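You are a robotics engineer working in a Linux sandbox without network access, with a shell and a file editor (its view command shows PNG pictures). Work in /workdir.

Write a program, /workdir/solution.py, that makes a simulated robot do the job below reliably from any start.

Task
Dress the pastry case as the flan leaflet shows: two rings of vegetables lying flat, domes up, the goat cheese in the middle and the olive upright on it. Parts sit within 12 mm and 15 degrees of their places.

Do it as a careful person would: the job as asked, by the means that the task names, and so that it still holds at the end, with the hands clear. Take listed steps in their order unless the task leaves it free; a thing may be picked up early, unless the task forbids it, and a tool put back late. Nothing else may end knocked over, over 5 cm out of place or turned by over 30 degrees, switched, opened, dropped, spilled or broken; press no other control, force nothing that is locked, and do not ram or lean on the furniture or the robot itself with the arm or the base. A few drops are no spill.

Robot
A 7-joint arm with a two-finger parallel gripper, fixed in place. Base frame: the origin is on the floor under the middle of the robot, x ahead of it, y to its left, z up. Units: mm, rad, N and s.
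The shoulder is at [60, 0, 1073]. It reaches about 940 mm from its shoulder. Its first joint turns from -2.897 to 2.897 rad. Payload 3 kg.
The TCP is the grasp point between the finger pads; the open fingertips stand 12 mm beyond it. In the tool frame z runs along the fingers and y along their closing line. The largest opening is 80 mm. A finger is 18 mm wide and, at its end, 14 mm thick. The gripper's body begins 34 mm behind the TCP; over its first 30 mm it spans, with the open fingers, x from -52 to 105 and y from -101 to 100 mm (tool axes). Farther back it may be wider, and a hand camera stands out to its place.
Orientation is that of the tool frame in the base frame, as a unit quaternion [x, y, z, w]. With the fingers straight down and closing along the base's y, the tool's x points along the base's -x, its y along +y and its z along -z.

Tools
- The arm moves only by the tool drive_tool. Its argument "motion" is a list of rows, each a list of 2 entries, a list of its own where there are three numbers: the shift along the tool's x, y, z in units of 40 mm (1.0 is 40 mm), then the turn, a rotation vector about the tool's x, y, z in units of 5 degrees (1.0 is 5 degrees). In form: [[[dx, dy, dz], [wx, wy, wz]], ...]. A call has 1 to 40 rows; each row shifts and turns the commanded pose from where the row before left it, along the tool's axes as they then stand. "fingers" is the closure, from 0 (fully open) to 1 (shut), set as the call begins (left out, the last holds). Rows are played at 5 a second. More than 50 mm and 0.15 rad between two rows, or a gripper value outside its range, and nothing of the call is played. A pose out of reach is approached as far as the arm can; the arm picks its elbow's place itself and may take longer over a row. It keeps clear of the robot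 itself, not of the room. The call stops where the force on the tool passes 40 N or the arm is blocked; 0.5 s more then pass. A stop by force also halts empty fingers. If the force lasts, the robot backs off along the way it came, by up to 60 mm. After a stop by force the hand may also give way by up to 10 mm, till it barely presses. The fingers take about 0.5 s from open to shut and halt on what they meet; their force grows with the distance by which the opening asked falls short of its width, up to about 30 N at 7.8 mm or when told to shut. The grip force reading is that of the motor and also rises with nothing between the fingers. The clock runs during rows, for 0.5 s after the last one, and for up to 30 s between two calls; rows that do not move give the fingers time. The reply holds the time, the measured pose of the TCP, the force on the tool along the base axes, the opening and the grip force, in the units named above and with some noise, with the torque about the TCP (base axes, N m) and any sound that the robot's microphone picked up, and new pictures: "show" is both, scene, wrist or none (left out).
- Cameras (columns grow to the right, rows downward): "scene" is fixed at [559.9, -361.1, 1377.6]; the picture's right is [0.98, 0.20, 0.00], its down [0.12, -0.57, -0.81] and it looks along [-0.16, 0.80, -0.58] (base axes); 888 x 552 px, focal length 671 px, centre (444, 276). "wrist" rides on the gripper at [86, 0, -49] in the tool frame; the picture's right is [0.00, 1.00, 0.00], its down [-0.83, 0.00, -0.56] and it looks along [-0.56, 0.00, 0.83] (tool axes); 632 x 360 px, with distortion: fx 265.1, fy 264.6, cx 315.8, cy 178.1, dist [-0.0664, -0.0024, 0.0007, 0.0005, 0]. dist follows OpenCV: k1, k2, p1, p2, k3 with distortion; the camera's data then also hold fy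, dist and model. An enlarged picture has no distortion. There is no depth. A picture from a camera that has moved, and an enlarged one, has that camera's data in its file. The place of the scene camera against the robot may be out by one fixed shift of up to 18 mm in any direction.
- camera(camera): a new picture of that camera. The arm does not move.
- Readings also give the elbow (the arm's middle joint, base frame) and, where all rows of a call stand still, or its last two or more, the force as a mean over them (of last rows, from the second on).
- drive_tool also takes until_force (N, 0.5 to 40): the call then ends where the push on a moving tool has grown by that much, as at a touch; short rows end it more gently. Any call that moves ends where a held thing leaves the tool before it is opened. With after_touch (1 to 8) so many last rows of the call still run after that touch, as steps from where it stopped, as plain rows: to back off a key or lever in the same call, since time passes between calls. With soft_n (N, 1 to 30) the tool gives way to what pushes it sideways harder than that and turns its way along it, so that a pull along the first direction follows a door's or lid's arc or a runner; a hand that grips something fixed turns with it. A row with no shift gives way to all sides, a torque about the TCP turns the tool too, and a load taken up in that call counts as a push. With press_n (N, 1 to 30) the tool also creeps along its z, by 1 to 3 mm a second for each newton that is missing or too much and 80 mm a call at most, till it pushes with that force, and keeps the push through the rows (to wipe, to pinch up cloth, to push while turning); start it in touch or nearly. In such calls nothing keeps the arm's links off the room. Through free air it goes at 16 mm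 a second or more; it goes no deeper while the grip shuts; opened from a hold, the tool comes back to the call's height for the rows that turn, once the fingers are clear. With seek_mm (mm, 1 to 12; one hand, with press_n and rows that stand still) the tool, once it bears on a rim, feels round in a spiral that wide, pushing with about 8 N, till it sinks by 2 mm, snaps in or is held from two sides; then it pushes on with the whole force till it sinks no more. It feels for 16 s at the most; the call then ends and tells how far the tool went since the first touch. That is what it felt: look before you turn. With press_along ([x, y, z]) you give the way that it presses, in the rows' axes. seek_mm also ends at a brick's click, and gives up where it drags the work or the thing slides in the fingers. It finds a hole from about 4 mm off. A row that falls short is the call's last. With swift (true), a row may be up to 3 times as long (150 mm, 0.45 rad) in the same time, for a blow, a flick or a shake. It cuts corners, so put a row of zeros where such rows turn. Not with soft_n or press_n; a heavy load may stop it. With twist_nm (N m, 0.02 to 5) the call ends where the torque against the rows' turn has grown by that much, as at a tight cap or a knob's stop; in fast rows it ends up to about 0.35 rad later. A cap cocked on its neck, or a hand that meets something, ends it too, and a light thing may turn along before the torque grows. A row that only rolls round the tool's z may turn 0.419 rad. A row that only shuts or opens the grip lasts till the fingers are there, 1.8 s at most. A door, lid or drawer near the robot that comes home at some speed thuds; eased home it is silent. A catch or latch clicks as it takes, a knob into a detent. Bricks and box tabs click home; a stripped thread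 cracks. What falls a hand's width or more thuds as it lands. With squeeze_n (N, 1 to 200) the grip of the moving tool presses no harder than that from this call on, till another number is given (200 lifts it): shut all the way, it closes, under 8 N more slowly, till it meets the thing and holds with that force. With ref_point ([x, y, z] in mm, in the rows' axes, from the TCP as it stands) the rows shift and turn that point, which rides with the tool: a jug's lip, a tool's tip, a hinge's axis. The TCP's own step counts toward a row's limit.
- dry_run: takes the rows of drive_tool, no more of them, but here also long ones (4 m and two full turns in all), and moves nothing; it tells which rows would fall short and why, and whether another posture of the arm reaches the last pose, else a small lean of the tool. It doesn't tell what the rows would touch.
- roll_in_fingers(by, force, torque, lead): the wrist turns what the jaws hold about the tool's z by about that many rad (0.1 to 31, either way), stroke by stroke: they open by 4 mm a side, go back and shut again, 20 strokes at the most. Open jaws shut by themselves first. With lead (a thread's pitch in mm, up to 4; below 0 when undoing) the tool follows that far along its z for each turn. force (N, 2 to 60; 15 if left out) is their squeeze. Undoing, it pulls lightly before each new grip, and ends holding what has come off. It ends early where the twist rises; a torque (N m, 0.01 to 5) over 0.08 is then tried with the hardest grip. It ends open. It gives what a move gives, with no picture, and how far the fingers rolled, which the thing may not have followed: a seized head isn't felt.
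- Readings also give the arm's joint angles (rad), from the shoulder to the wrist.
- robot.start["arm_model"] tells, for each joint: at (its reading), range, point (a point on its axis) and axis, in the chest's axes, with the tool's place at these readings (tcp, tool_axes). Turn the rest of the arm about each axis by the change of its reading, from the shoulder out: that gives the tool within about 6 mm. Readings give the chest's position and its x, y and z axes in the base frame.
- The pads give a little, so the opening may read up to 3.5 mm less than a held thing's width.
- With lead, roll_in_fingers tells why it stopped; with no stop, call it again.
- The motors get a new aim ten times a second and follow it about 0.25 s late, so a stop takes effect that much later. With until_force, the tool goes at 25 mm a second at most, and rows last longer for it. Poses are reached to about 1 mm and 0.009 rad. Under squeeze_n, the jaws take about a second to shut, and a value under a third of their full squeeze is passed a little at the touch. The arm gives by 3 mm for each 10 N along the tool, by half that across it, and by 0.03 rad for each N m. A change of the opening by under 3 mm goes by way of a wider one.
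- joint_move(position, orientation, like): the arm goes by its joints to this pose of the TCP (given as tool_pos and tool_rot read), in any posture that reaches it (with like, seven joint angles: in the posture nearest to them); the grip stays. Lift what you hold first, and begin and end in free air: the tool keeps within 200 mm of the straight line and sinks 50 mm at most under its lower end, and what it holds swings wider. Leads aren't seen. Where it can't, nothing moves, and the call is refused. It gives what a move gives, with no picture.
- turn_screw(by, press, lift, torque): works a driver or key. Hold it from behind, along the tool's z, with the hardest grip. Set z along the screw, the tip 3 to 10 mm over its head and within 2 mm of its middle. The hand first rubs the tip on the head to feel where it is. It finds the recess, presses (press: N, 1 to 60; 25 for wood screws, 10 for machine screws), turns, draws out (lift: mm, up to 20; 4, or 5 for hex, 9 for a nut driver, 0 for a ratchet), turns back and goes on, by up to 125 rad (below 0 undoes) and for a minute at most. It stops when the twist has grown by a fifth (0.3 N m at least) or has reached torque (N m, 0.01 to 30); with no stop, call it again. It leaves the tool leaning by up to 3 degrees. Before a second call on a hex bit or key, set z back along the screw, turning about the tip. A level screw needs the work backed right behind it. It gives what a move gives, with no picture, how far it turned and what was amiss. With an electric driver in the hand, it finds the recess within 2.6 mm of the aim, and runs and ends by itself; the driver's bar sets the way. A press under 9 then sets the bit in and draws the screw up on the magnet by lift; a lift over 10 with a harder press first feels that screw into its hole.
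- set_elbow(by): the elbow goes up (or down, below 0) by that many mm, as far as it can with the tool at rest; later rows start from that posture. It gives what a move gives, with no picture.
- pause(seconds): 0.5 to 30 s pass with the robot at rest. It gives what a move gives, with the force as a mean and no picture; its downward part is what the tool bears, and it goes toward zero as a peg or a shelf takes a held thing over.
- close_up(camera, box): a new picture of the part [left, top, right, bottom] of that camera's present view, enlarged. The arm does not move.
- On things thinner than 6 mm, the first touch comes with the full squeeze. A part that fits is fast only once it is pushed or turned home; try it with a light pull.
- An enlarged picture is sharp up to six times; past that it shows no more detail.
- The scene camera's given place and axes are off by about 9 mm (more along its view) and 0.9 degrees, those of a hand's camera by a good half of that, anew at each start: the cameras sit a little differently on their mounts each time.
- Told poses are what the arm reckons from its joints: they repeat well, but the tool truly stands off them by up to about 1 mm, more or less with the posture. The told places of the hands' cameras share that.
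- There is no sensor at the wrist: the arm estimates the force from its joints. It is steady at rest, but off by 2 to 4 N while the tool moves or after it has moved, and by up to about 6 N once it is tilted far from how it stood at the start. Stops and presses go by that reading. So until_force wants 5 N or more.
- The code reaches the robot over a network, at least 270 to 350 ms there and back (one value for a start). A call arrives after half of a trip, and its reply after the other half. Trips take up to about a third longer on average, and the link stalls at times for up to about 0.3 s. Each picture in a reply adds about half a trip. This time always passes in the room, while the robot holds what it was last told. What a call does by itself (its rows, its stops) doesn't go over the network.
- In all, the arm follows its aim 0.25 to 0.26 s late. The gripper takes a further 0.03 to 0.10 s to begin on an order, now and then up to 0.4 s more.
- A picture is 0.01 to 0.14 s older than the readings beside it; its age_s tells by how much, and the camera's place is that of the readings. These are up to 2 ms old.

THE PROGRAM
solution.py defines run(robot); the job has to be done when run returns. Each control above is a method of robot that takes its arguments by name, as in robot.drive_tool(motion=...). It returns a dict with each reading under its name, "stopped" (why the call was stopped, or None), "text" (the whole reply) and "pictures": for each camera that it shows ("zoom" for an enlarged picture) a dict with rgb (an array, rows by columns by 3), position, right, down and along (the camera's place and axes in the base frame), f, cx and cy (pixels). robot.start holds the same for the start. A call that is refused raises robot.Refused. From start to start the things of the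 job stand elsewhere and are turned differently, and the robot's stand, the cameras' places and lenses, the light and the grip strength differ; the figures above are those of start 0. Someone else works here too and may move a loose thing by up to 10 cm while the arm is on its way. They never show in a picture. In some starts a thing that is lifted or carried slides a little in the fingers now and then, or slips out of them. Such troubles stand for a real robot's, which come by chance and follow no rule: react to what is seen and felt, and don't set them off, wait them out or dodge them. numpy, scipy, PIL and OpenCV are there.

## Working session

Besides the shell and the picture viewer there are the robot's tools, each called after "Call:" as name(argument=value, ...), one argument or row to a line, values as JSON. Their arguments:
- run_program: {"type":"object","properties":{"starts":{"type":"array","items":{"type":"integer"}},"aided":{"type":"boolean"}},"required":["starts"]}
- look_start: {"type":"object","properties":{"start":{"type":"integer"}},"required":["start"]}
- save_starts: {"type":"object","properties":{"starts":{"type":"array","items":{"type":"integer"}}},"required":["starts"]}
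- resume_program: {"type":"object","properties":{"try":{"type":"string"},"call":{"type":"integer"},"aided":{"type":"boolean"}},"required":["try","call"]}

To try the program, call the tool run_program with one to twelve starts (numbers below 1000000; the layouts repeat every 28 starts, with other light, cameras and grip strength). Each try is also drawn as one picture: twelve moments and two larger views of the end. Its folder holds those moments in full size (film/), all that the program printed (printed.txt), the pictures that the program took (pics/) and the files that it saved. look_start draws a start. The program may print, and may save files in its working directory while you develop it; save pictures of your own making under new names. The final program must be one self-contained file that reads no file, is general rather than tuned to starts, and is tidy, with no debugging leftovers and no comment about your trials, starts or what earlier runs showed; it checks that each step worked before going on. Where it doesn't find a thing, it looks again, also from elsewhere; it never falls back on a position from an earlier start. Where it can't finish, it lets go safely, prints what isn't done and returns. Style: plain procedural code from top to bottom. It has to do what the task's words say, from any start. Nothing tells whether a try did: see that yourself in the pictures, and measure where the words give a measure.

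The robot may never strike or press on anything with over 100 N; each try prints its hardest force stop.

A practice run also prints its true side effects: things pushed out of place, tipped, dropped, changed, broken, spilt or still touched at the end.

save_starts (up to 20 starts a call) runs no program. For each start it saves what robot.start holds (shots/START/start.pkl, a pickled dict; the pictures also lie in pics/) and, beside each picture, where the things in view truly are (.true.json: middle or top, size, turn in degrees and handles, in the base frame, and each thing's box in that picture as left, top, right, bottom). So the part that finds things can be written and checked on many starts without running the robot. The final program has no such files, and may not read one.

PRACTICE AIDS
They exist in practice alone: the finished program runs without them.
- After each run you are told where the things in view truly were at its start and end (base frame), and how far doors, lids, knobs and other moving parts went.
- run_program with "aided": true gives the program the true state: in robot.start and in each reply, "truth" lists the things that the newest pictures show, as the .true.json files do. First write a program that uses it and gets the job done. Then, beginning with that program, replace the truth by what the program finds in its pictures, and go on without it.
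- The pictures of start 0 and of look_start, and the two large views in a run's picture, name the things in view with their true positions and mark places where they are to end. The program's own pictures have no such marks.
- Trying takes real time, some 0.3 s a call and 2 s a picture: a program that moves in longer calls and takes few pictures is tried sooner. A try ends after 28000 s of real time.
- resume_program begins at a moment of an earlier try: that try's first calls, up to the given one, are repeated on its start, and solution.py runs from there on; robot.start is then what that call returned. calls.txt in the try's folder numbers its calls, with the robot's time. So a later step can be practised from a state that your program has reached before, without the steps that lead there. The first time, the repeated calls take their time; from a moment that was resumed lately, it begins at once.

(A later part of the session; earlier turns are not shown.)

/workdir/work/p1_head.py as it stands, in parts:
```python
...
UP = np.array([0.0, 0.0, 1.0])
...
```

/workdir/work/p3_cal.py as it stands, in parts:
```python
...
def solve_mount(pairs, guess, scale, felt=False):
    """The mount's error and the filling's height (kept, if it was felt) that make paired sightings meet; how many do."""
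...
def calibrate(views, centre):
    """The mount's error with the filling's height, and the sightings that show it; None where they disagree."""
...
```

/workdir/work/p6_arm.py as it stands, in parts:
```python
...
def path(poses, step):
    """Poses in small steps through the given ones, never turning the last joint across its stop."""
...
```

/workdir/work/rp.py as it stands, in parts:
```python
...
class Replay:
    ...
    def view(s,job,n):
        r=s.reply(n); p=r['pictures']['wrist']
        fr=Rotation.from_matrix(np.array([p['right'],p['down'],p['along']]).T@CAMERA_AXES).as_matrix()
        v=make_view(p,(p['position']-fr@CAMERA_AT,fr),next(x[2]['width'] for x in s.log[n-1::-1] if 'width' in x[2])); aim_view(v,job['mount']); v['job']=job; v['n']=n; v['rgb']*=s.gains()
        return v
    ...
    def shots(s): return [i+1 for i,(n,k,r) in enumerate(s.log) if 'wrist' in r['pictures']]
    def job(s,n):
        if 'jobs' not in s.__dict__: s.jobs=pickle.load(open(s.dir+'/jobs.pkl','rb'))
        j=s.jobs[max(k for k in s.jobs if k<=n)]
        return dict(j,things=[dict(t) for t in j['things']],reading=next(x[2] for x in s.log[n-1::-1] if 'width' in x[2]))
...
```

Call:
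run_program(
  starts=[94,141,150,146,143,118,84,112],
  aided=true,
)

```text
start 94: the program ran to its end; ended at 61 s after 33 calls; force stops 0; side effects: none; picture: runs/021_start94/film.png
truly, at the start (base frame, mm): pastry case middle [438.0, 453.0, 775.0], turned -45.0 degrees; tomato half middle [194.0, 491.0, 772.0], turned -2.0 degrees; courgette round middle [153.0, 574.0, 770.0], turned 93.0 degrees; aubergine round middle [769.0, 183.0, 770.0], turned 88.0 degrees; tomato half middle [267.0, 540.0, 772.0], turned -62.0 degrees; courgette round middle [214.0, 632.0, 770.0], turned -82.0 degrees; aubergine round middle [730.0, 264.0, 770.0], turned 169.0 degrees; tomato half middle [301.0, 610.0, 772.0], turned 44.0 degrees; courgette round middle [264.0, 685.0, 770.0], turned -22.0 degrees; aubergine round middle [544.0, 284.0, 770.0], turned -141.0 degrees; tomato half middle [503.0, 670.0, 760.0], turned 106.0 degrees; courgette round middle [414.0, 734.0, 765.0], turned -8.0 degrees; aubergine round middle [701.0, 375.0, 770.0], turned -83.0 degrees; onion round middle [540.0, 98.0, 765.0], turned 165.0 degrees; mushroom cap middle [103.0, 630.0, 771.0], turned -117.0 degrees; onion round middle [640.0, 76.0, 770.0], turned -79.0 degrees
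truly, at the end (base frame, mm): pastry case middle [438.0, 453.0, 775.0], turned -45.0 degrees; courgette round middle [153.0, 574.0, 770.0], turned 93.0 degrees; aubergine round middle [769.0, 183.0, 770.0], turned 88.0 degrees; tomato half middle [267.0, 540.0, 772.0], turned -62.0 degrees; courgette round middle [214.0, 632.0, 770.0], turned -82.0 degrees; aubergine round middle [730.0, 264.0, 770.0], turned 169.0 degrees; tomato half middle [301.0, 610.0, 772.0], turned 44.0 degrees; courgette round middle [264.0, 685.0, 770.0], turned -22.0 degrees; aubergine round middle [544.0, 284.0, 770.0], turned -141.0 degrees; tomato half middle [503.0, 670.0, 760.0], turned 106.0 degrees; courgette round middle [414.0, 734.0, 765.0], turned -8.0 degrees; aubergine round middle [701.0, 375.0, 770.0], turned -83.0 degrees; onion round middle [540.0, 98.0, 765.0], turned 165.0 degrees; mushroom cap middle [103.0, 630.0, 771.0], turned -117.0 degrees; onion round middle [640.0, 76.0, 770.0], turned -79.0 degrees; mushroom cap middle [154.0, 684.0, 771.0], turned 40.0 degrees

start 141: the program ran to its end; ended at 61 s after 33 calls; force stops 0; side effects: none; picture: runs/021_start141/film.png
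truly, at the start (base frame, mm): pastry case middle [403.0, 488.0, 775.0], turned -45.0 degrees; tomato half middle [152.0, 487.0, 768.0], turned 114.0 degrees; courgette round middle [117.0, 609.0, 770.0], turned 93.0 degrees; aubergine round middle [531.0, 223.0, 770.0], turned -162.0 degrees; tomato half middle [183.0, 556.0, 772.0], turned 116.0 degrees; courgette round middle [179.0, 668.0, 770.0], turned -82.0 degrees; aubergine round middle [322.0, 320.0, 766.0], turned -156.0 degrees; tomato half middle [282.0, 654.0, 772.0], turned 155.0 degrees; courgette round middle [494.0, 660.0, 758.0], turned -21.0 degrees; aubergine round middle [588.0, 109.0, 770.0], turned 32.0 degrees; tomato half middle [550.0, 601.0, 766.0], turned 3.0 degrees; courgette round middle [441.0, 705.0, 765.0], turned -22.0 degrees; aubergine round middle [625.0, 380.0, 770.0], turned -63.0 degrees; onion round middle [721.0, 303.0, 770.0], turned 57.0 degrees; mushroom cap middle [51.0, 589.0, 766.0], turned -49.0 degrees; onion round middle [665.0, 497.0, 758.0], turned -23.0 degrees
truly, at the end (base frame, mm): pastry case middle [403.0, 488.0, 775.0], turned -45.0 degrees; tomato half middle [152.0, 487.0, 768.0], turned 114.0 degrees; courgette round middle [117.0, 609.0, 770.0], turned 93.0 degrees; aubergine round middle [531.0, 223.0, 770.0], turned -162.0 degrees; tomato half middle [183.0, 556.0, 772.0], turned 116.0 degrees; courgette round middle [179.0, 668.0, 770.0], turned -82.0 degrees; aubergine round middle [322.0, 320.0, 766.0], turned -156.0 degrees; tomato half middle [282.0, 654.0, 772.0], turned 155.0 degrees; courgette round middle [494.0, 660.0, 758.0], turned -21.0 degrees; aubergine round middle [588.0, 109.0, 770.0], turned 32.0 degrees; tomato half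 middle [550.0, 601.0, 766.0], turned 3.0 degrees; courgette round middle [441.0, 705.0, 765.0], turned -22.0 degrees; aubergine round middle [625.0, 380.0, 770.0], turned -63.0 degrees; onion round middle [721.0, 303.0, 770.0], turned 57.0 degrees; mushroom cap middle [51.0, 589.0, 766.0], turned -49.0 degrees; onion round middle [665.0, 497.0, 758.0], turned -23.0 degrees

start 150: the program ran to its end; ended at 60 s after 33 calls; force stops 0; side effects: none; picture: runs/021_start150/film.png
truly, at the start (base frame, mm): pastry case middle [438.0, 453.0, 775.0], turned -45.0 degrees; tomato half middle [194.0, 491.0, 772.0], turned -2.0 degrees; courgette round middle [153.0, 574.0, 770.0], turned 93.0 degrees; aubergine round middle [769.0, 183.0, 770.0], turned 88.0 degrees; tomato half middle [267.0, 540.0, 772.0], turned -62.0 degrees; courgette round middle [214.0, 632.0, 770.0], turned -82.0 degrees; aubergine round middle [730.0, 264.0, 770.0], turned 169.0 degrees; tomato half middle [301.0, 610.0, 772.0], turned 44.0 degrees; courgette round middle [264.0, 685.0, 770.0], turned -22.0 degrees; aubergine round middle [544.0, 284.0, 770.0], turned -141.0 degrees; tomato half middle [503.0, 670.0, 760.0], turned 106.0 degrees; courgette round middle [414.0, 734.0, 765.0], turned -8.0 degrees; aubergine round middle [701.0, 375.0, 770.0], turned -83.0 degrees; onion round middle [540.0, 98.0, 765.0], turned 165.0 degrees; mushroom cap middle [103.0, 630.0, 771.0], turned -117.0 degrees; onion round middle [640.0, 76.0, 770.0], turned -79.0 degrees
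truly, at the end (base frame, mm): pastry case middle [438.0, 453.0, 775.0], turned -45.0 degrees; tomato half middle [194.0, 491.0, 772.0], turned -2.0 degrees; courgette round middle [153.0, 574.0, 770.0], turned 93.0 degrees; aubergine round middle [769.0, 183.0, 770.0], turned 88.0 degrees; tomato half middle [267.0, 540.0, 772.0], turned -62.0 degrees; courgette round middle [214.0, 632.0, 770.0], turned -82.0 degrees; aubergine round middle [730.0, 264.0, 770.0], turned 169.0 degrees; tomato half middle [301.0, 610.0, 772.0], turned 44.0 degrees; courgette round middle [264.0, 685.0, 770.0], turned -22.0 degrees; aubergine round middle [544.0, 284.0, 770.0], turned -141.0 degrees; tomato half middle [503.0, 670.0, 760.0], turned 106.0 degrees; courgette round middle [414.0, 734.0, 765.0], turned -8.0 degrees; aubergine round middle [701.0, 375.0, 770.0], turned -83.0 degrees; onion round middle [540.0, 98.0, 765.0], turned 165.0 degrees; mushroom cap middle [103.0, 630.0, 771.0], turned -117.0 degrees; onion round middle [640.0, 76.0, 770.0], turned -79.0 degrees

start 146: the program ran to its end; ended at 62 s after 33 calls; force stops 0; side effects: none; picture: runs/021_start146/film.png
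truly, at the start (base frame, mm): pastry case middle [509.0, 453.0, 775.0], turned -45.0 degrees; tomato half middle [232.0, 483.0, 769.0], turned -129.0 degrees; courgette round middle [224.0, 574.0, 770.0], turned 93.0 degrees; aubergine round middle [617.0, 280.0, 770.0], turned -114.0 degrees; tomato half middle [355.0, 552.0, 772.0], turned 163.0 degrees; courgette round middle [511.0, 732.0, 758.0], turned 118.0 degrees; aubergine round middle [433.0, 277.0, 766.0], turned -160.0 degrees; tomato half middle [410.0, 618.0, 772.0], turned -165.0 degrees; courgette round middle [335.0, 685.0, 770.0], turned -22.0 degrees; aubergine round middle [738.0, 496.0, 758.0], turned 2.0 degrees; tomato half middle [449.0, 676.0, 772.0], turned -38.0 degrees; courgette round middle [384.0, 727.0, 770.0], turned 136.0 degrees; aubergine round middle [669.0, 551.0, 765.0], turned 125.0 degrees; onion round middle [816.0, 398.0, 765.0], turned 134.0 degrees; mushroom cap middle [174.0, 630.0, 771.0], turned -117.0 degrees; onion round middle [734.0, 81.0, 770.0], turned -48.0 degrees
truly, at the end (base frame, mm): pastry case middle [509.0, 453.0, 775.0], turned -45.0 degrees; courgette round middle [224.0, 574.0, 770.0], turned 93.0 degrees; aubergine round middle [617.0, 280.0, 770.0], turned -114.0 degrees; tomato half middle [355.0, 552.0, 772.0], turned 163.0 degrees; courgette round middle [511.0, 732.0, 758.0], turned 118.0 degrees; aubergine round middle [433.0, 277.0, 766.0], turned -160.0 degrees; tomato half middle [410.0, 618.0, 772.0], turned -165.0 degrees; courgette round middle [335.0, 685.0, 770.0], turned -22.0 degrees; aubergine round middle [738.0, 496.0, 758.0], turned 2.0 degrees; tomato half middle [449.0, 676.0, 772.0], turned -38.0 degrees; courgette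 round middle [384.0, 727.0, 770.0], turned 136.0 degrees; aubergine round middle [669.0, 551.0, 765.0], turned 125.0 degrees; onion round middle [816.0, 398.0, 765.0], turned 134.0 degrees; mushroom cap middle [174.0, 630.0, 771.0], turned -117.0 degrees; onion round middle [734.0, 81.0, 770.0], turned -48.0 degrees; mushroom cap middle [225.0, 684.0, 771.0], turned 40.0 degrees

start 143: the program ran to its end; ended at 62 s after 33 calls; force stops 0; side effects: none; picture: runs/021_start143/film.png
truly, at the start (base frame, mm): pastry case middle [438.0, 382.0, 775.0], turned -45.0 degrees; tomato half middle [220.0, 448.0, 772.0], turned 141.0 degrees; courgette round middle [153.0, 503.0, 770.0], turned 93.0 degrees; aubergine round middle [540.0, 230.0, 770.0], turned 5.0 degrees; tomato half middle [273.0, 498.0, 772.0], turned 39.0 degrees; courgette round middle [214.0, 562.0, 770.0], turned -82.0 degrees; aubergine round middle [636.0, 327.0, 770.0], turned 52.0 degrees; tomato half middle [436.0, 630.0, 769.0], turned -86.0 degrees; courgette round middle [264.0, 615.0, 770.0], turned -22.0 degrees; aubergine round middle [747.0, 65.0, 766.0], turned -76.0 degrees; tomato half middle [529.0, 574.0, 760.0], turned -22.0 degrees; courgette round middle [175.0, 396.0, 766.0], turned 98.0 degrees; aubergine round middle [803.0, 216.0, 770.0], turned -173.0 degrees; onion round middle [672.0, 175.0, 770.0], turned 114.0 degrees; mushroom cap middle [103.0, 559.0, 771.0], turned -117.0 degrees; onion round middle [523.0, 156.0, 770.0], turned 46.0 degrees
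truly, at the end (base frame, mm): pastry case middle [438.0, 382.0, 775.0], turned -45.0 degrees; tomato half middle [220.0, 448.0, 772.0], turned 141.0 degrees; courgette round middle [153.0, 503.0, 770.0], turned 93.0 degrees; aubergine round middle [540.0, 230.0, 770.0], turned 5.0 degrees; tomato half middle [273.0, 498.0, 772.0], turned 39.0 degrees; courgette round middle [214.0, 562.0, 770.0], turned -82.0 degrees; aubergine round middle [636.0, 327.0, 770.0], turned 52.0 degrees; tomato half middle [436.0, 630.0, 769.0], turned -86.0 degrees; courgette round middle [264.0, 615.0, 770.0], turned -22.0 degrees; aubergine round middle [747.0, 65.0, 766.0], turned -76.0 degrees; tomato half middle [529.0, 574.0, 760.0], turned -22.0 degrees; courgette round middle [175.0, 396.0, 766.0], turned 98.0 degrees; aubergine round middle [803.0, 216.0, 770.0], turned -173.0 degrees; onion round middle [672.0, 175.0, 770.0], turned 114.0 degrees; mushroom cap middle [103.0, 559.0, 771.0], turned -117.0 degrees; onion round middle [523.0, 156.0, 770.0], turned 46.0 degrees

start 118: the program ran to its end; ended at 61 s after 33 calls; force stops 0; side effects: none; picture: runs/021_start118/film.png
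truly, at the start (base frame, mm): pastry case middle [509.0, 453.0, 775.0], turned -45.0 degrees; tomato half middle [232.0, 483.0, 769.0], turned -129.0 degrees; courgette round middle [223.0, 574.0, 770.0], turned 93.0 degrees; aubergine round middle [617.0, 280.0, 770.0], turned -114.0 degrees; tomato half middle [355.0, 552.0, 772.0], turned 163.0 degrees; courgette round middle [511.0, 732.0, 758.0], turned 118.0 degrees; aubergine round middle [433.0, 277.0, 766.0], turned -160.0 degrees; tomato half middle [410.0, 618.0, 772.0], turned -165.0 degrees; courgette round middle [335.0, 685.0, 770.0], turned -22.0 degrees; aubergine round middle [738.0, 496.0, 758.0], turned 2.0 degrees; tomato half middle [449.0, 676.0, 772.0], turned -38.0 degrees; courgette round middle [384.0, 727.0, 770.0], turned 136.0 degrees; aubergine round middle [669.0, 551.0, 765.0], turned 125.0 degrees; onion round middle [816.0, 398.0, 765.0], turned 134.0 degrees; mushroom cap middle [174.0, 630.0, 771.0], turned -117.0 degrees; onion round middle [734.0, 81.0, 770.0], turned -48.0 degrees
truly, at the end (base frame, mm): pastry case middle [509.0, 453.0, 775.0], turned -45.0 degrees; tomato half middle [232.0, 483.0, 769.0], turned -129.0 degrees; courgette round middle [223.0, 574.0, 770.0], turned 93.0 degrees; aubergine round middle [617.0, 280.0, 770.0], turned -114.0 degrees; tomato half middle [355.0, 552.0, 772.0], turned 163.0 degrees; courgette round middle [511.0, 732.0, 758.0], turned 118.0 degrees; aubergine round middle [433.0, 277.0, 766.0], turned -160.0 degrees; tomato half middle [410.0, 618.0, 772.0], turned -165.0 degrees; courgette round middle [335.0, 685.0, 770.0], turned -22.0 degrees; aubergine round middle [738.0, 496.0, 758.0], turned 2.0 degrees; tomato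 half middle [449.0, 676.0, 772.0], turned -38.0 degrees; courgette round middle [384.0, 727.0, 770.0], turned 136.0 degrees; aubergine round middle [669.0, 551.0, 765.0], turned 125.0 degrees; onion round middle [816.0, 398.0, 765.0], turned 134.0 degrees; mushroom cap middle [174.0, 630.0, 771.0], turned -117.0 degrees; onion round middle [734.0, 81.0, 770.0], turned -48.0 degrees

start 84: the program ran to its end; ended at 62 s after 33 calls; force stops 0; side effects: none; picture: runs/021_start84/film.png
truly, at the start (base frame, mm): pastry case middle [493.0, 499.0, 775.0], turned 41.0 degrees; tomato half middle [284.0, 442.0, 772.0], turned -63.0 degrees; courgette round middle [186.0, 458.0, 766.0], turned -97.0 degrees; aubergine round middle [597.0, 185.0, 770.0], turned 143.0 degrees; tomato half middle [223.0, 523.0, 772.0], turned -156.0 degrees; courgette round middle [275.0, 578.0, 770.0], turned -98.0 degrees; aubergine round middle [667.0, 120.0, 770.0], turned -12.0 degrees; tomato half middle [340.0, 599.0, 772.0], turned -47.0 degrees; courgette round middle [264.0, 685.0, 770.0], turned -22.0 degrees; aubergine round middle [320.0, 373.0, 770.0], turned -134.0 degrees; tomato half middle [438.0, 719.0, 760.0], turned 112.0 degrees; courgette round middle [313.0, 727.0, 770.0], turned 136.0 degrees; aubergine round middle [744.0, 417.0, 758.0], turned 140.0 degrees; onion round middle [363.0, 307.0, 770.0], turned -99.0 degrees; mushroom cap middle [103.0, 630.0, 771.0], turned -117.0 degrees; onion round middle [678.0, 240.0, 770.0], turned 54.0 degrees
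truly, at the end (base frame, mm): pastry case middle [493.0, 499.0, 775.0], turned 41.0 degrees; tomato half middle [284.0, 442.0, 772.0], turned -63.0 degrees; courgette round middle [186.0, 458.0, 766.0], turned -97.0 degrees; aubergine round middle [597.0, 185.0, 770.0], turned 143.0 degrees; tomato half middle [223.0, 523.0, 772.0], turned -156.0 degrees; courgette round middle [275.0, 578.0, 770.0], turned -98.0 degrees; aubergine round middle [667.0, 120.0, 770.0], turned -12.0 degrees; tomato half middle [340.0, 599.0, 772.0], turned -47.0 degrees; courgette round middle [264.0, 685.0, 770.0], turned -22.0 degrees; aubergine round middle [320.0, 373.0, 770.0], turned -134.0 degrees; tomato half middle [438.0, 719.0, 760.0], turned 112.0 degrees; courgette round middle [313.0, 727.0, 770.0], turned 136.0 degrees; aubergine round middle [744.0, 417.0, 758.0], turned 140.0 degrees; onion round middle [363.0, 307.0, 770.0], turned -99.0 degrees; mushroom cap middle [103.0, 630.0, 771.0], turned -117.0 degrees; onion round middle [678.0, 240.0, 770.0], turned 54.0 degrees

start 112: the program ran to its end; ended at 63 s after 33 calls; force stops 0; side effects: none; picture: runs/021_start112/film.png
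truly, at the start (base frame, mm): pastry case middle [493.0, 499.0, 775.0], turned 41.0 degrees; tomato half middle [284.0, 442.0, 772.0], turned -63.0 degrees; courgette round middle [186.0, 458.0, 766.0], turned -97.0 degrees; aubergine round middle [597.0, 185.0, 770.0], turned 143.0 degrees; tomato half middle [223.0, 523.0, 772.0], turned -156.0 degrees; courgette round middle [275.0, 578.0, 770.0], turned -98.0 degrees; aubergine round middle [667.0, 120.0, 770.0], turned -12.0 degrees; tomato half middle [340.0, 599.0, 772.0], turned -47.0 degrees; courgette round middle [264.0, 685.0, 770.0], turned -22.0 degrees; aubergine round middle [320.0, 373.0, 770.0], turned -134.0 degrees; tomato half middle [438.0, 719.0, 760.0], turned 112.0 degrees; courgette round middle [313.0, 727.0, 770.0], turned 136.0 degrees; aubergine round middle [744.0, 417.0, 758.0], turned 140.0 degrees; onion round middle [363.0, 307.0, 770.0], turned -99.0 degrees; mushroom cap middle [103.0, 630.0, 771.0], turned -117.0 degrees; onion round middle [678.0, 240.0, 770.0], turned 54.0 degrees
truly, at the end (base frame, mm): pastry case middle [493.0, 499.0, 775.0], turned 41.0 degrees; tomato half middle [284.0, 442.0, 772.0], turned -63.0 degrees; courgette round middle [186.0, 458.0, 766.0], turned -97.0 degrees; aubergine round middle [597.0, 185.0, 770.0], turned 143.0 degrees; tomato half middle [223.0, 523.0, 772.0], turned -156.0 degrees; courgette round middle [275.0, 578.0, 770.0], turned -98.0 degrees; aubergine round middle [667.0, 120.0, 770.0], turned -12.0 degrees; tomato half middle [340.0, 599.0, 772.0], turned -47.0 degrees; courgette round middle [264.0, 685.0, 770.0], turned -22.0 degrees; aubergine round middle [320.0, 373.0, 770.0], turned -134.0 degrees; tomato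 half middle [438.0, 719.0, 760.0], turned 112.0 degrees; courgette round middle [313.0, 727.0, 770.0], turned 136.0 degrees; aubergine round middle [744.0, 417.0, 758.0], turned 140.0 degrees; onion round middle [363.0, 307.0, 770.0], turned -99.0 degrees; mushroom cap middle [103.0, 630.0, 771.0], turned -117.0 degrees; onion round middle [678.0, 240.0, 770.0], turned 54.0 degrees
```

```bash
cd /workdir/work && cat ../runs/021_start94/out.txt ../runs/021_start146/out.txt | grep -E "view|cal"; cat > e68.py <<'E'
from rp import *
import itertools
D={}
for d in sorted(glob.glob('/workdir/runs/021*')):
    run=os.path.basename(d); R=Replay(run); job=R.job(100); S=R.shots(); R.g=job['gains']
    close=[R.view(job,n) for n in S[-12:]]; c=job['case']['centre']-17*UP
    g,pairs=calibrate(close,c)
    idx=lambda q:[k for k in range(12) if np.allclose(q[0],close[k]['told'][0])][0]
    D[run]=(g,pairs,[(idx(p[0]),idx(p[1])) for p in pairs]); print(run,'rough %.0f'%c[2],g[[0,1,2,6]].round(1),len(pairs),np.bincount(np.ravel(D[run][2])))
pickle.dump(D,open('cal.pkl','wb'))
for sub in ((0,1,2,3,4),(0,1,2,3,4,5,7),(0,1,2,3,4,5,6,7),(0,1,3,4,5,7),(0,1,4,5,6,7),(0,1,4,5,7,9),(0,1,2,4,8,9,10),(0,1,4,5,6,7,8,9,10),tuple(range(11)),tuple(range(12))):
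    z=np.array([solve_mount([p for p,i in zip(pairs,ij) if i[0] in sub and i[1] in sub],g,1.0)[0][6] for g,pairs,ij in D.values()])-771.2
    print(sub,z.round(1),'rms %.2f'%np.sqrt(np.mean(z**2)))
E
python e68.py
```

```text
[9] === cal [440.8 445.9 770. ]
[11] view yaw 46 lean 17 strain 0.0 [491.8 499.2 996.7]
[13] view yaw -20 lean 0 strain 0.0 [449.6 441.  861.4]
[15] view yaw 17 lean 25 strain 0.0 [522.5 469.6 857.8]
[17] view yaw 68 lean 11 strain 0.0 [414.1 379.1 969.8]
[19] view yaw 137 lean 0 strain 0.0 [433.4 451.2 860.2]
[21] view yaw 137 lean 43 strain 0.0 [393.  489.5 875.6]
[23] view yaw 51 lean 34 strain 0.0 [469.7 481.5 881.8]
[25] view yaw -35 lean 43 strain 0.1 [493.  408.9 874.9]
[27] view yaw -12 lean 26 strain 0.0 [406.4 451.8 913. ]
[29] view yaw 57 lean 26 strain 0.0 [421.5 417.4 913.4]
[31] view yaw 126 lean 26 strain 0.0 [460.2 418.3 913.2]
[33] view yaw 217 lean 35 strain 0.1 [390.2 407.7 880.9]
[9] === cal [504.5 444.5 778. ]
[11] view yaw 45 lean 17 strain 0.0 [ 542.   480.2 1004.4]
[13] view yaw -36 lean 0 strain 0.2 [513.9 437.7 869.3]
[15] view yaw 1 lean 26 strain 0.1 [590.9 445.2 866.6]
[17] view yaw 67 lean 12 strain 0.0 [477.1 378.6 976.9]
[19] view yaw 136 lean 0 strain 0.0 [498.2 450.4 868.7]
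[21] view yaw 136 lean 43 strain 0.0 [459.7 489.5 883.9]
[23] view yaw 110 lean 43 strain 0.0 [482.7 504.2 883.1]
[25] view yaw -36 lean 43 strain 0.0 [558.  405.8 882.8]
[27] view yaw -13 lean 26 strain 0.0 [472.1 451.5 921.9]
[29] view yaw 56 lean 26 strain 0.0 [486.2 415.7 920.8]
[31] view yaw 124 lean 26 strain 0.0 [524.1 416.1 921. ]
[33] view yaw 216 lean 34 strain 0.2 [454.1 407.8 888.9]
021_start112 rough 766 [  2.6   0.4  -5.2 771.4] 427 [77 79 58 71 76 80 69 69 67 68 63 77]
021_start118 rough 782 [ -6.3   0.    3.1 771.5] 510 [91 84 86 80 82 88 85 91 82 81 82 88]
021_start141 rough 770 [ -1.1  -4.   -0.3 772.1] 531 [91 90 81 91 88 93 93 88 95 85 84 83]
021_start143 rough 786 [  0.6   3.3  13.8 771.3] 453 [78 78 70 83 77 86 82 75 62 68 72 75]
021_start146 rough 778 [ -0.9   4.6   5.1 771.3] 489 [87 80 80 80 80 90 88 87 70 77 80 79]
021_start150 rough 774 [ -5.4   2.2   4.7 771. ] 527 [92 91 81 92 84 94 93 93 82 85 83 84]
021_start84 rough 774 [  2.6  -2.8  -0.1 771.9] 545 [94 95 83 90 86 95 95 95 93 85 86 93]
021_start94 rough 770 [  0.9   1.9  -2.  770.2] 525 [93 91 83 91 84 92 93 83 91 84 83 82]
(0, 1, 2, 3, 4) [-0.2  0.8  1.3 -0.8 -0.7 -1.   0.6 -2.7] rms 1.22
(0, 1, 2, 3, 4, 5, 7) [ 0.1  0.3  0.8  0.   0.2 -0.4  0.6 -0.9] rms 0.52
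(0, 1, 2, 3, 4, 5, 6, 7) [ 0.1  0.3  0.9  0.   0.2 -0.4  0.5 -0.9] rms 0.50
(0, 1, 3, 4, 5, 7) [ 0.1  0.4  0.9  0.   0.3 -0.4  0.6 -1. ] rms 0.56
(0, 1, 4, 5, 6, 7) [ 0.2  0.1  0.7  0.4  0.5 -0.1  0.6 -0.1] rms 0.39
(0, 1, 4, 5, 7, 9) [ 0.1  0.1  0.8  0.5  0.5 -0.1  0.7 -0. ] rms 0.46
(0, 1, 2, 4, 8, 9, 10) [ 0.2  0.3  0.7  0.2 -0.1 -0.1  0.6 -1.1] rms 0.52
(0, 1, 4, 5, 6, 7, 8, 9, 10) [ 0.2  0.2  0.7  0.5  0.5 -0.1  0.6 -0.3] rms 0.44
(0, 1, 2, 3, 4, 5, 6, 7, 8, 9, 10) [ 0.2  0.3  0.8  0.1  0.1 -0.2  0.5 -0.8] rms 0.47
(0, 1, 2, 3, 4, 5, 6, 7, 8, 9, 10, 11) [ 0.2  0.3  0.9  0.1  0.1 -0.2  0.7 -1. ] rms 0.55
```

```bash
cd /workdir/work && ls && cat build.sh && wc -l p*.py && cat p1_head.py p3_cal.py
```

```text
base.py
build.sh
cal.pkl
d.py
e1.py
e10.py
e11.py
e12.py
e13.py
e14.py
e15.py
e16.py
e17.py
e18.py
e19.py
e2.py
e20.py
e21.py
e22.py
e23.py
e24.py
e25.py
e26.py
e27.py
e28.py
e29.py
e3.py
e30.py
e31.py
e32.py
e33.py
e34.py
e35.py
e36.py
e37.py
e38.py
e39.py
e4.py
e40.py
e41.py
e42.py
e43.py
e44.py
e45.py
e46.py
e47.py
e48.py
e49.py
e5.py
e50.py
e51.py
e52.py
e53.py
e54.py
e55.py
e56.py
e57.py
e58.py
e59.py
e6.py
e60.py
e61.py
e62.py
e63.py
e64.py
e65.py
e66.py
e67.py
e68.py
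e7.py
e8.py
e9.py
edges.pkl
job010.pkl
leaf.png
leaf.py
leafb.png
lg.sh
lib.py
m0.png
m12.png
m4.png
m8.png
mont.py
mount0.pkl
mount10.pkl
mount12.pkl
mount13.pkl
mount3.pkl
mount4.pkl
mount6.pkl
mount8.pkl
mount9.pkl
mounts.pkl
o1.txt
o2.txt
p1_head.py
p2_see.py
p3_cal.py
p4_room.py
p5_parts.py
p6_arm.py
p7_plan.py
p8_main.py
prof.py
rp.py
sub.py
summ.py
t.png
t2.png
things0.pkl
things10.pkl
things12.pkl
things13.pkl
things3.pkl
things4.pkl
things6.pkl
things8.pkl
things9.pkl
tile.py
x_cal.py
x_debug.py
x_resume.py
x_s3.py
x_stage1.py
x_stage2.py
#!/bin/bash
cd /workdir/work
if [ "$1" = final ]; then cat p[0-9]_*.py | grep -v '#D$' > ../solution.py; else cat p[0-9]_*.py x_debug.py > ../solution.py; fi
python -c "import ast;ast.parse(open('/workdir/solution.py').read())"; wc -l ../solution.py
  152 p1_head.py
  251 p2_see.py
   86 p3_cal.py
   95 p4_room.py
  189 p5_parts.py
  161 p6_arm.py
  146 p7_plan.py
  473 p8_main.py
    1 prof.py
 1554 total
"""Dress the pastry case as the flan leaflet shows. Lengths are in mm, angles in rad."""
import cv2
import numpy as np
from scipy import ndimage, optimize
from scipy.spatial.transform import Rotation

UP = np.array([0.0, 0.0, 1.0])

# ---------------------------------------------------------------- the things

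# The leaflet's steps: kind, ring radius, angles in degrees (90 is the far side).
RECIPE = [("tomato", 96.0, (0, 90, 180, 270)),
          ("courgette", 96.0, (30, 120, 210, 300)),
          ("aubergine", 96.0, (60, 150, 240, 330)),
          ("onion", 49.5, (90, 210, 330)),
          ("mushroom", 49.5, (30, 150, 270)),
          ("cheese", 0.0, (0,)),
          ("olive", 0.0, (0,))]
COUNT = {kind: len(angles) for kind, _, angles in RECIPE}
# The inner ring is laid a little wide, so that the fingers can bring the cheese in.
FINGER_ROOM = {"onion": 2.5, "mushroom": 2.5}
DOMES = ("tomato", "mushroom")


def disc(radius, height):
    return np.array([(radius - 0.9, 0), (radius, 0.9), (radius, height - 0.9), (radius - 0.9, height)])


def dome(radius, height, skirt):
    t = np.linspace(0, 1.5, 9)
    return np.vstack([(radius, 0), np.c_[radius * np.cos(t), skirt + (height - skirt) * np.sin(t)]])


# Every part is a solid of revolution: (radius, height) pairs from its underside up. The case is its rim.
PROFILE = {"tomato": dome(20, 21, 4), "courgette": disc(19, 17), "aubergine": disc(20, 17),
           "onion": disc(17, 17), "mushroom": dome(17, 18, 3), "cheese": disc(20, 16),
           "olive": np.array([(5.0, 0), (8.5, 5), (8.5, 15), (5.0, 20)]),
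           "case": np.array([(134.0, 0.0)])}
RADIUS = {kind: p[:, 0].max() for kind, p in PROFILE.items()}
HEIGHT = {kind: p[:, 1].max() for kind, p in PROFILE.items()}
FACE_RADIUS = {"courgette": 17.3, "aubergine": 18.2, "onion": 16.0, "cheese": 19.7}
# Sheen makes a thing look smaller than it is, by this much all round.
SHEEN = {"tomato": 0.45, "courgette": 0.35, "aubergine": 0.45, "onion": 0.65, "cheese": 0.3, "olive": 0.7}
# The mix of brightness, redness and blueness in which a thing, or its cut face, stands out from what is round it.
CONTRAST = {"tomato": (0, 0.8, 0), "courgette": (-0.35, -1.3, -0.8), "aubergine": (-0.6, 0.8, 0.6),
            "onion": (-0.25, 1.0, 0.8), "mushroom": (-0.6, 1.4, 1.2), "cheese": (-0.3, -0.7, 2.0),
            "olive": (-0.4, 0, 0.2), "case": (0.3, -3.0, -1.6)}
FACE_CONTRAST = {"courgette": (0.8, 0, 0), "aubergine": (0.8, 0, 0), "onion": (0.6, 0, 0.6),
                 "cheese": (0.7, -0.5, 1.2)}
# The redness and blueness of the table's wood, by which each camera's colour cast is evened out.
WOOD = np.array([0.255, -0.38])
CASE_WALL = np.array([(118.0, -26.0), (137.0, -26.0), (137.0, 0.0), (127.5, 0.0)])
RIM_OVER_FILLING = 17.0
FILLING_OVER_BOARD = 9.0
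BOARD_SIZE = (857.0, 327.0)
BOARD_THICKNESS = 12.0
LEAFLET_WIDTH = 426.0
LEAFLET_LEAN = np.radians(30)

# ---------------------------------------------------------------- the robot

SHOULDER = np.array([60.0, 0.0, 1073.0])
UPPER_ARM, FOREARM = 326.6, 392.8
CAMERA_AT = np.array([86.0, 0.2, -49.2])
CAMERA_AXES = np.array([[0, 1, 0], [-0.8269, 0, -0.5623], [-0.5623, 0, 0.8269]])
FINGERTIP = 12.0
STILL = [[0, 0, 0], [0, 0, 0]]
SQUEEZE = 4.0
TOUCH = 7.0


# ---------------------------------------------------------------- geometry

def unit(v):
    return v / (np.linalg.norm(v, axis=-1, keepdims=True) + 1e-12)


def turn(rotvec):
    return Rotation.from_rotvec(rotvec).as_matrix()


def heading(angle):
    return np.stack([np.cos(angle), np.sin(angle), np.zeros_like(angle)], -1)


def bearing(v):
    return np.arctan2(v[..., 1], v[..., 0])


def wrap(angle):
    return (angle + np.pi) % (2 * np.pi) - np.pi


def length(v):
    return np.linalg.norm(v, axis=-1)


def combinations(*choices):
    """Every combination of the choices, as one flat array for each."""
    return [column.ravel() for column in np.meshgrid(*choices, indexing="ij")]


def angle_between(a, b):
    return np.arccos(np.clip(np.sum(a * b, axis=-1), -1, 1))


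def ramp(x, low, high):
    return np.clip((x - low) / (high - low), 0, 1)


def across(axis):
    """Two unit vectors square to the axis and to each other."""
    x, y, z = axis * (1 if axis[2] >= 0 else -1)
    return np.array([[1 - x * x / (1 + z), -x * y / (1 + z), -x], [-x * y / (1 + z), 1 - y * y / (1 + z), -y]])


def part(kind, centre, axis=UP):
    return {"kind": kind, "centre": np.array(centre, float), "axis": np.array(axis, float), "score": 0.0}


def surface(thing, count=48):
    """Points on the rings of a thing's profile."""
    profile = PROFILE[thing["kind"]]
    t = np.arange(count) * 2 * np.pi / count
    ring = np.c_[np.cos(t), np.sin(t)] @ across(thing["axis"])
    lift = (profile[:, 1] - HEIGHT[thing["kind"]] / 2)[:, None, None] * thing["axis"]
    return (thing["centre"] + profile[:, 0, None, None] * ring + lift).reshape(-1, 3)


def solid_distance(points, centre, axis, section):
    """Distance from a solid of revolution with this convex, anticlockwise section; below 0 inside."""
    along = (points - centre) @ axis
    radial = np.sqrt(np.maximum(np.sum((points - centre) ** 2, axis=-1) - along ** 2, 0))
    normals = unit(np.roll(section, -1, axis=0) - section)[:, ::-1] * [1, -1]
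    return np.max(np.stack([radial, along], -1) @ normals.T - np.sum(normals * section, axis=1), axis=-1)


def thing_distance(points, thing):
    profile = PROFILE[thing["kind"]] - [0, HEIGHT[thing["kind"]] / 2]
    section = np.vstack([(-9, profile[0, 1]), profile, (-9, profile[-1, 1])])
    return solid_distance(points, thing["centre"], thing["axis"], section)


def overlap(a, b):
    """Whether two parts would take up the same room."""
    def core(thing):
        return np.vstack([thing["centre"], 0.4 * thing["centre"] + 0.6 * surface(thing, 12)])

    return length(a["centre"] - b["centre"]) < 36 and min(
        thing_distance(core(a), b).min(), thing_distance(core(b), a).min()) < -1.0




# ---------------------------------------------------------------- the hand camera's mount

def plane(centre, angle, half, step):
    """A level grid of points round the centre; its columns run along the heading."""
    u, v = np.meshgrid(np.arange(-half[0], half[0] + step / 2, step), np.arange(-half[1], half[1] + step / 2, step))
    return centre + u[..., None] * heading(angle) + v[..., None] * heading(angle + np.pi / 2)


def speckle(view, grid, keep):
    """The fine dark pattern that the camera sees on a grid with 0.5 mm steps; in blue, which glare spares longest."""
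    rgb, seen = sample(view, grid)
    grey = np.log(rgb[..., 2] + 10)
    fine = cv2.GaussianBlur(grey, (0, 0), 4.0) - cv2.GaussianBlur(grey, (0, 0), 1.3)
    return np.clip(fine, 0, 0.04) * ndimage.binary_erosion(seen, iterations=8) * keep


def sighting(view, spot):
    """A camera's told place and axes, and its line of sight to the spot in its own axes."""
    return np.vstack([*view["told"], view["axes"] @ (spot - view["place"])])


def match_patches(views, centre, reach):
    """Pairs of sightings of the same patch of the filling, each with its height over the filling."""
    grid = plane(centre, 0.0, (150, 150), 0.5)
    maps = [speckle(view, grid, length(grid - centre) < 105).astype(np.float32) for view in views]
    size, span = (70 if reach > 10 else 44), int(reach * 2)
    pairs = []
    for i, j in zip(*np.triu_indices(len(views), 1)):
        for row, col in zip(*combinations((190, 300, 410), (190, 300, 410))):
            patch = maps[i][row - size:row + size + 1, col - size:col + size + 1]
            area = maps[j][row - size - span:row + size + span + 1, col - size - span:col + size + span + 1]
            if patch.std() < 1e-4 or area.std() < 1e-4:
                continue
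            score = cv2.matchTemplate(area, patch, cv2.TM_CCOEFF_NORMED)
            y, x = np.unravel_index(score.argmax(), score.shape)
            if score[y, x] < (0.25 if reach > 10 else 0.45) or not (0 < x < 2 * span and 0 < y < 2 * span):
                continue
            shift = [k - span + (c - a) / (2 * (2 * b - a - c) + 1e-9)
                     for k, (a, b, c) in ((x, score[y, x - 1:x + 2]), (y, score[y - 1:y + 2, x]))]
            pairs.append((sighting(views[i], grid[row, col]),
                          sighting(views[j], grid[row, col] + 0.5 * np.append(shift, 0)), 0.0))
    return pairs


def match_parts(views, things, filling):
    """Pairs of sightings of the same flat-lying part, each with its height over the filling."""
    pairs = []
    for thing in things:
        fits = [(view, fit([view], thing, [5, 3, 2], LEVEL)) for view in views if in_sight(view, thing)]
        seen = [sighting(view, found["centre"]) for view, found in fits if found["score"] > 0.5]
        pairs += [(a, b, thing["centre"][2] - filling) for skip in (1, 3) for a, b in zip(seen, seen[skip:])]
    return pairs


def solve_mount(pairs, guess, scale, felt=False):
    """The mount's error and the filling's height (kept, if it was felt) that make paired sightings meet; how many do."""
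    first, second, heights = map(np.array, zip(*pairs))

    def landing(x, seen):
        start = seen[:, 0] + x[:3] @ seen[:, 1:4]
        way = np.einsum("ni,nij->nj", seen[:, 4] @ turn(x[3:6]).T, seen[:, 1:4])
        return (start + way * ((x[6] + heights - start[:, 2]) / way[:, 2])[:, None])[:, :2]

    def misfit(x):
        return np.append(landing(x, first) - landing(x, second), x[:6] / ([10.0] * 3 + [0.01] * 3))

    free = np.append(np.full(6, np.inf), 0.2 if felt else np.inf)
    for softness in (4 * scale, scale):
        guess = optimize.least_squares(misfit, guess, bounds=(guess - free, guess + free), loss="cauchy",
                                       f_scale=softness, x_scale=[1, 1, 1, 0.003, 0.003, 0.003, 1]).x
    return guess, np.sum(length(landing(guess, first) - landing(guess, second)) < 2.0)


def calibrate(views, centre):
    """The mount's error with the filling's height, and the sightings that show it; None where they disagree."""
    guess = np.append(np.zeros(6), centre[2])
    for reach in (32, 12, 5, 4):
        for view in views:
            aim_view(view, guess[:6])
        pairs = match_patches(views, np.append(centre[:2], guess[6]), reach)
        if len(pairs) < 12:
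            return None
        guess, meeting = solve_mount(pairs, guess, max(reach / 8, 1.0))
    return (guess, pairs) if meeting >= 24 else None
```

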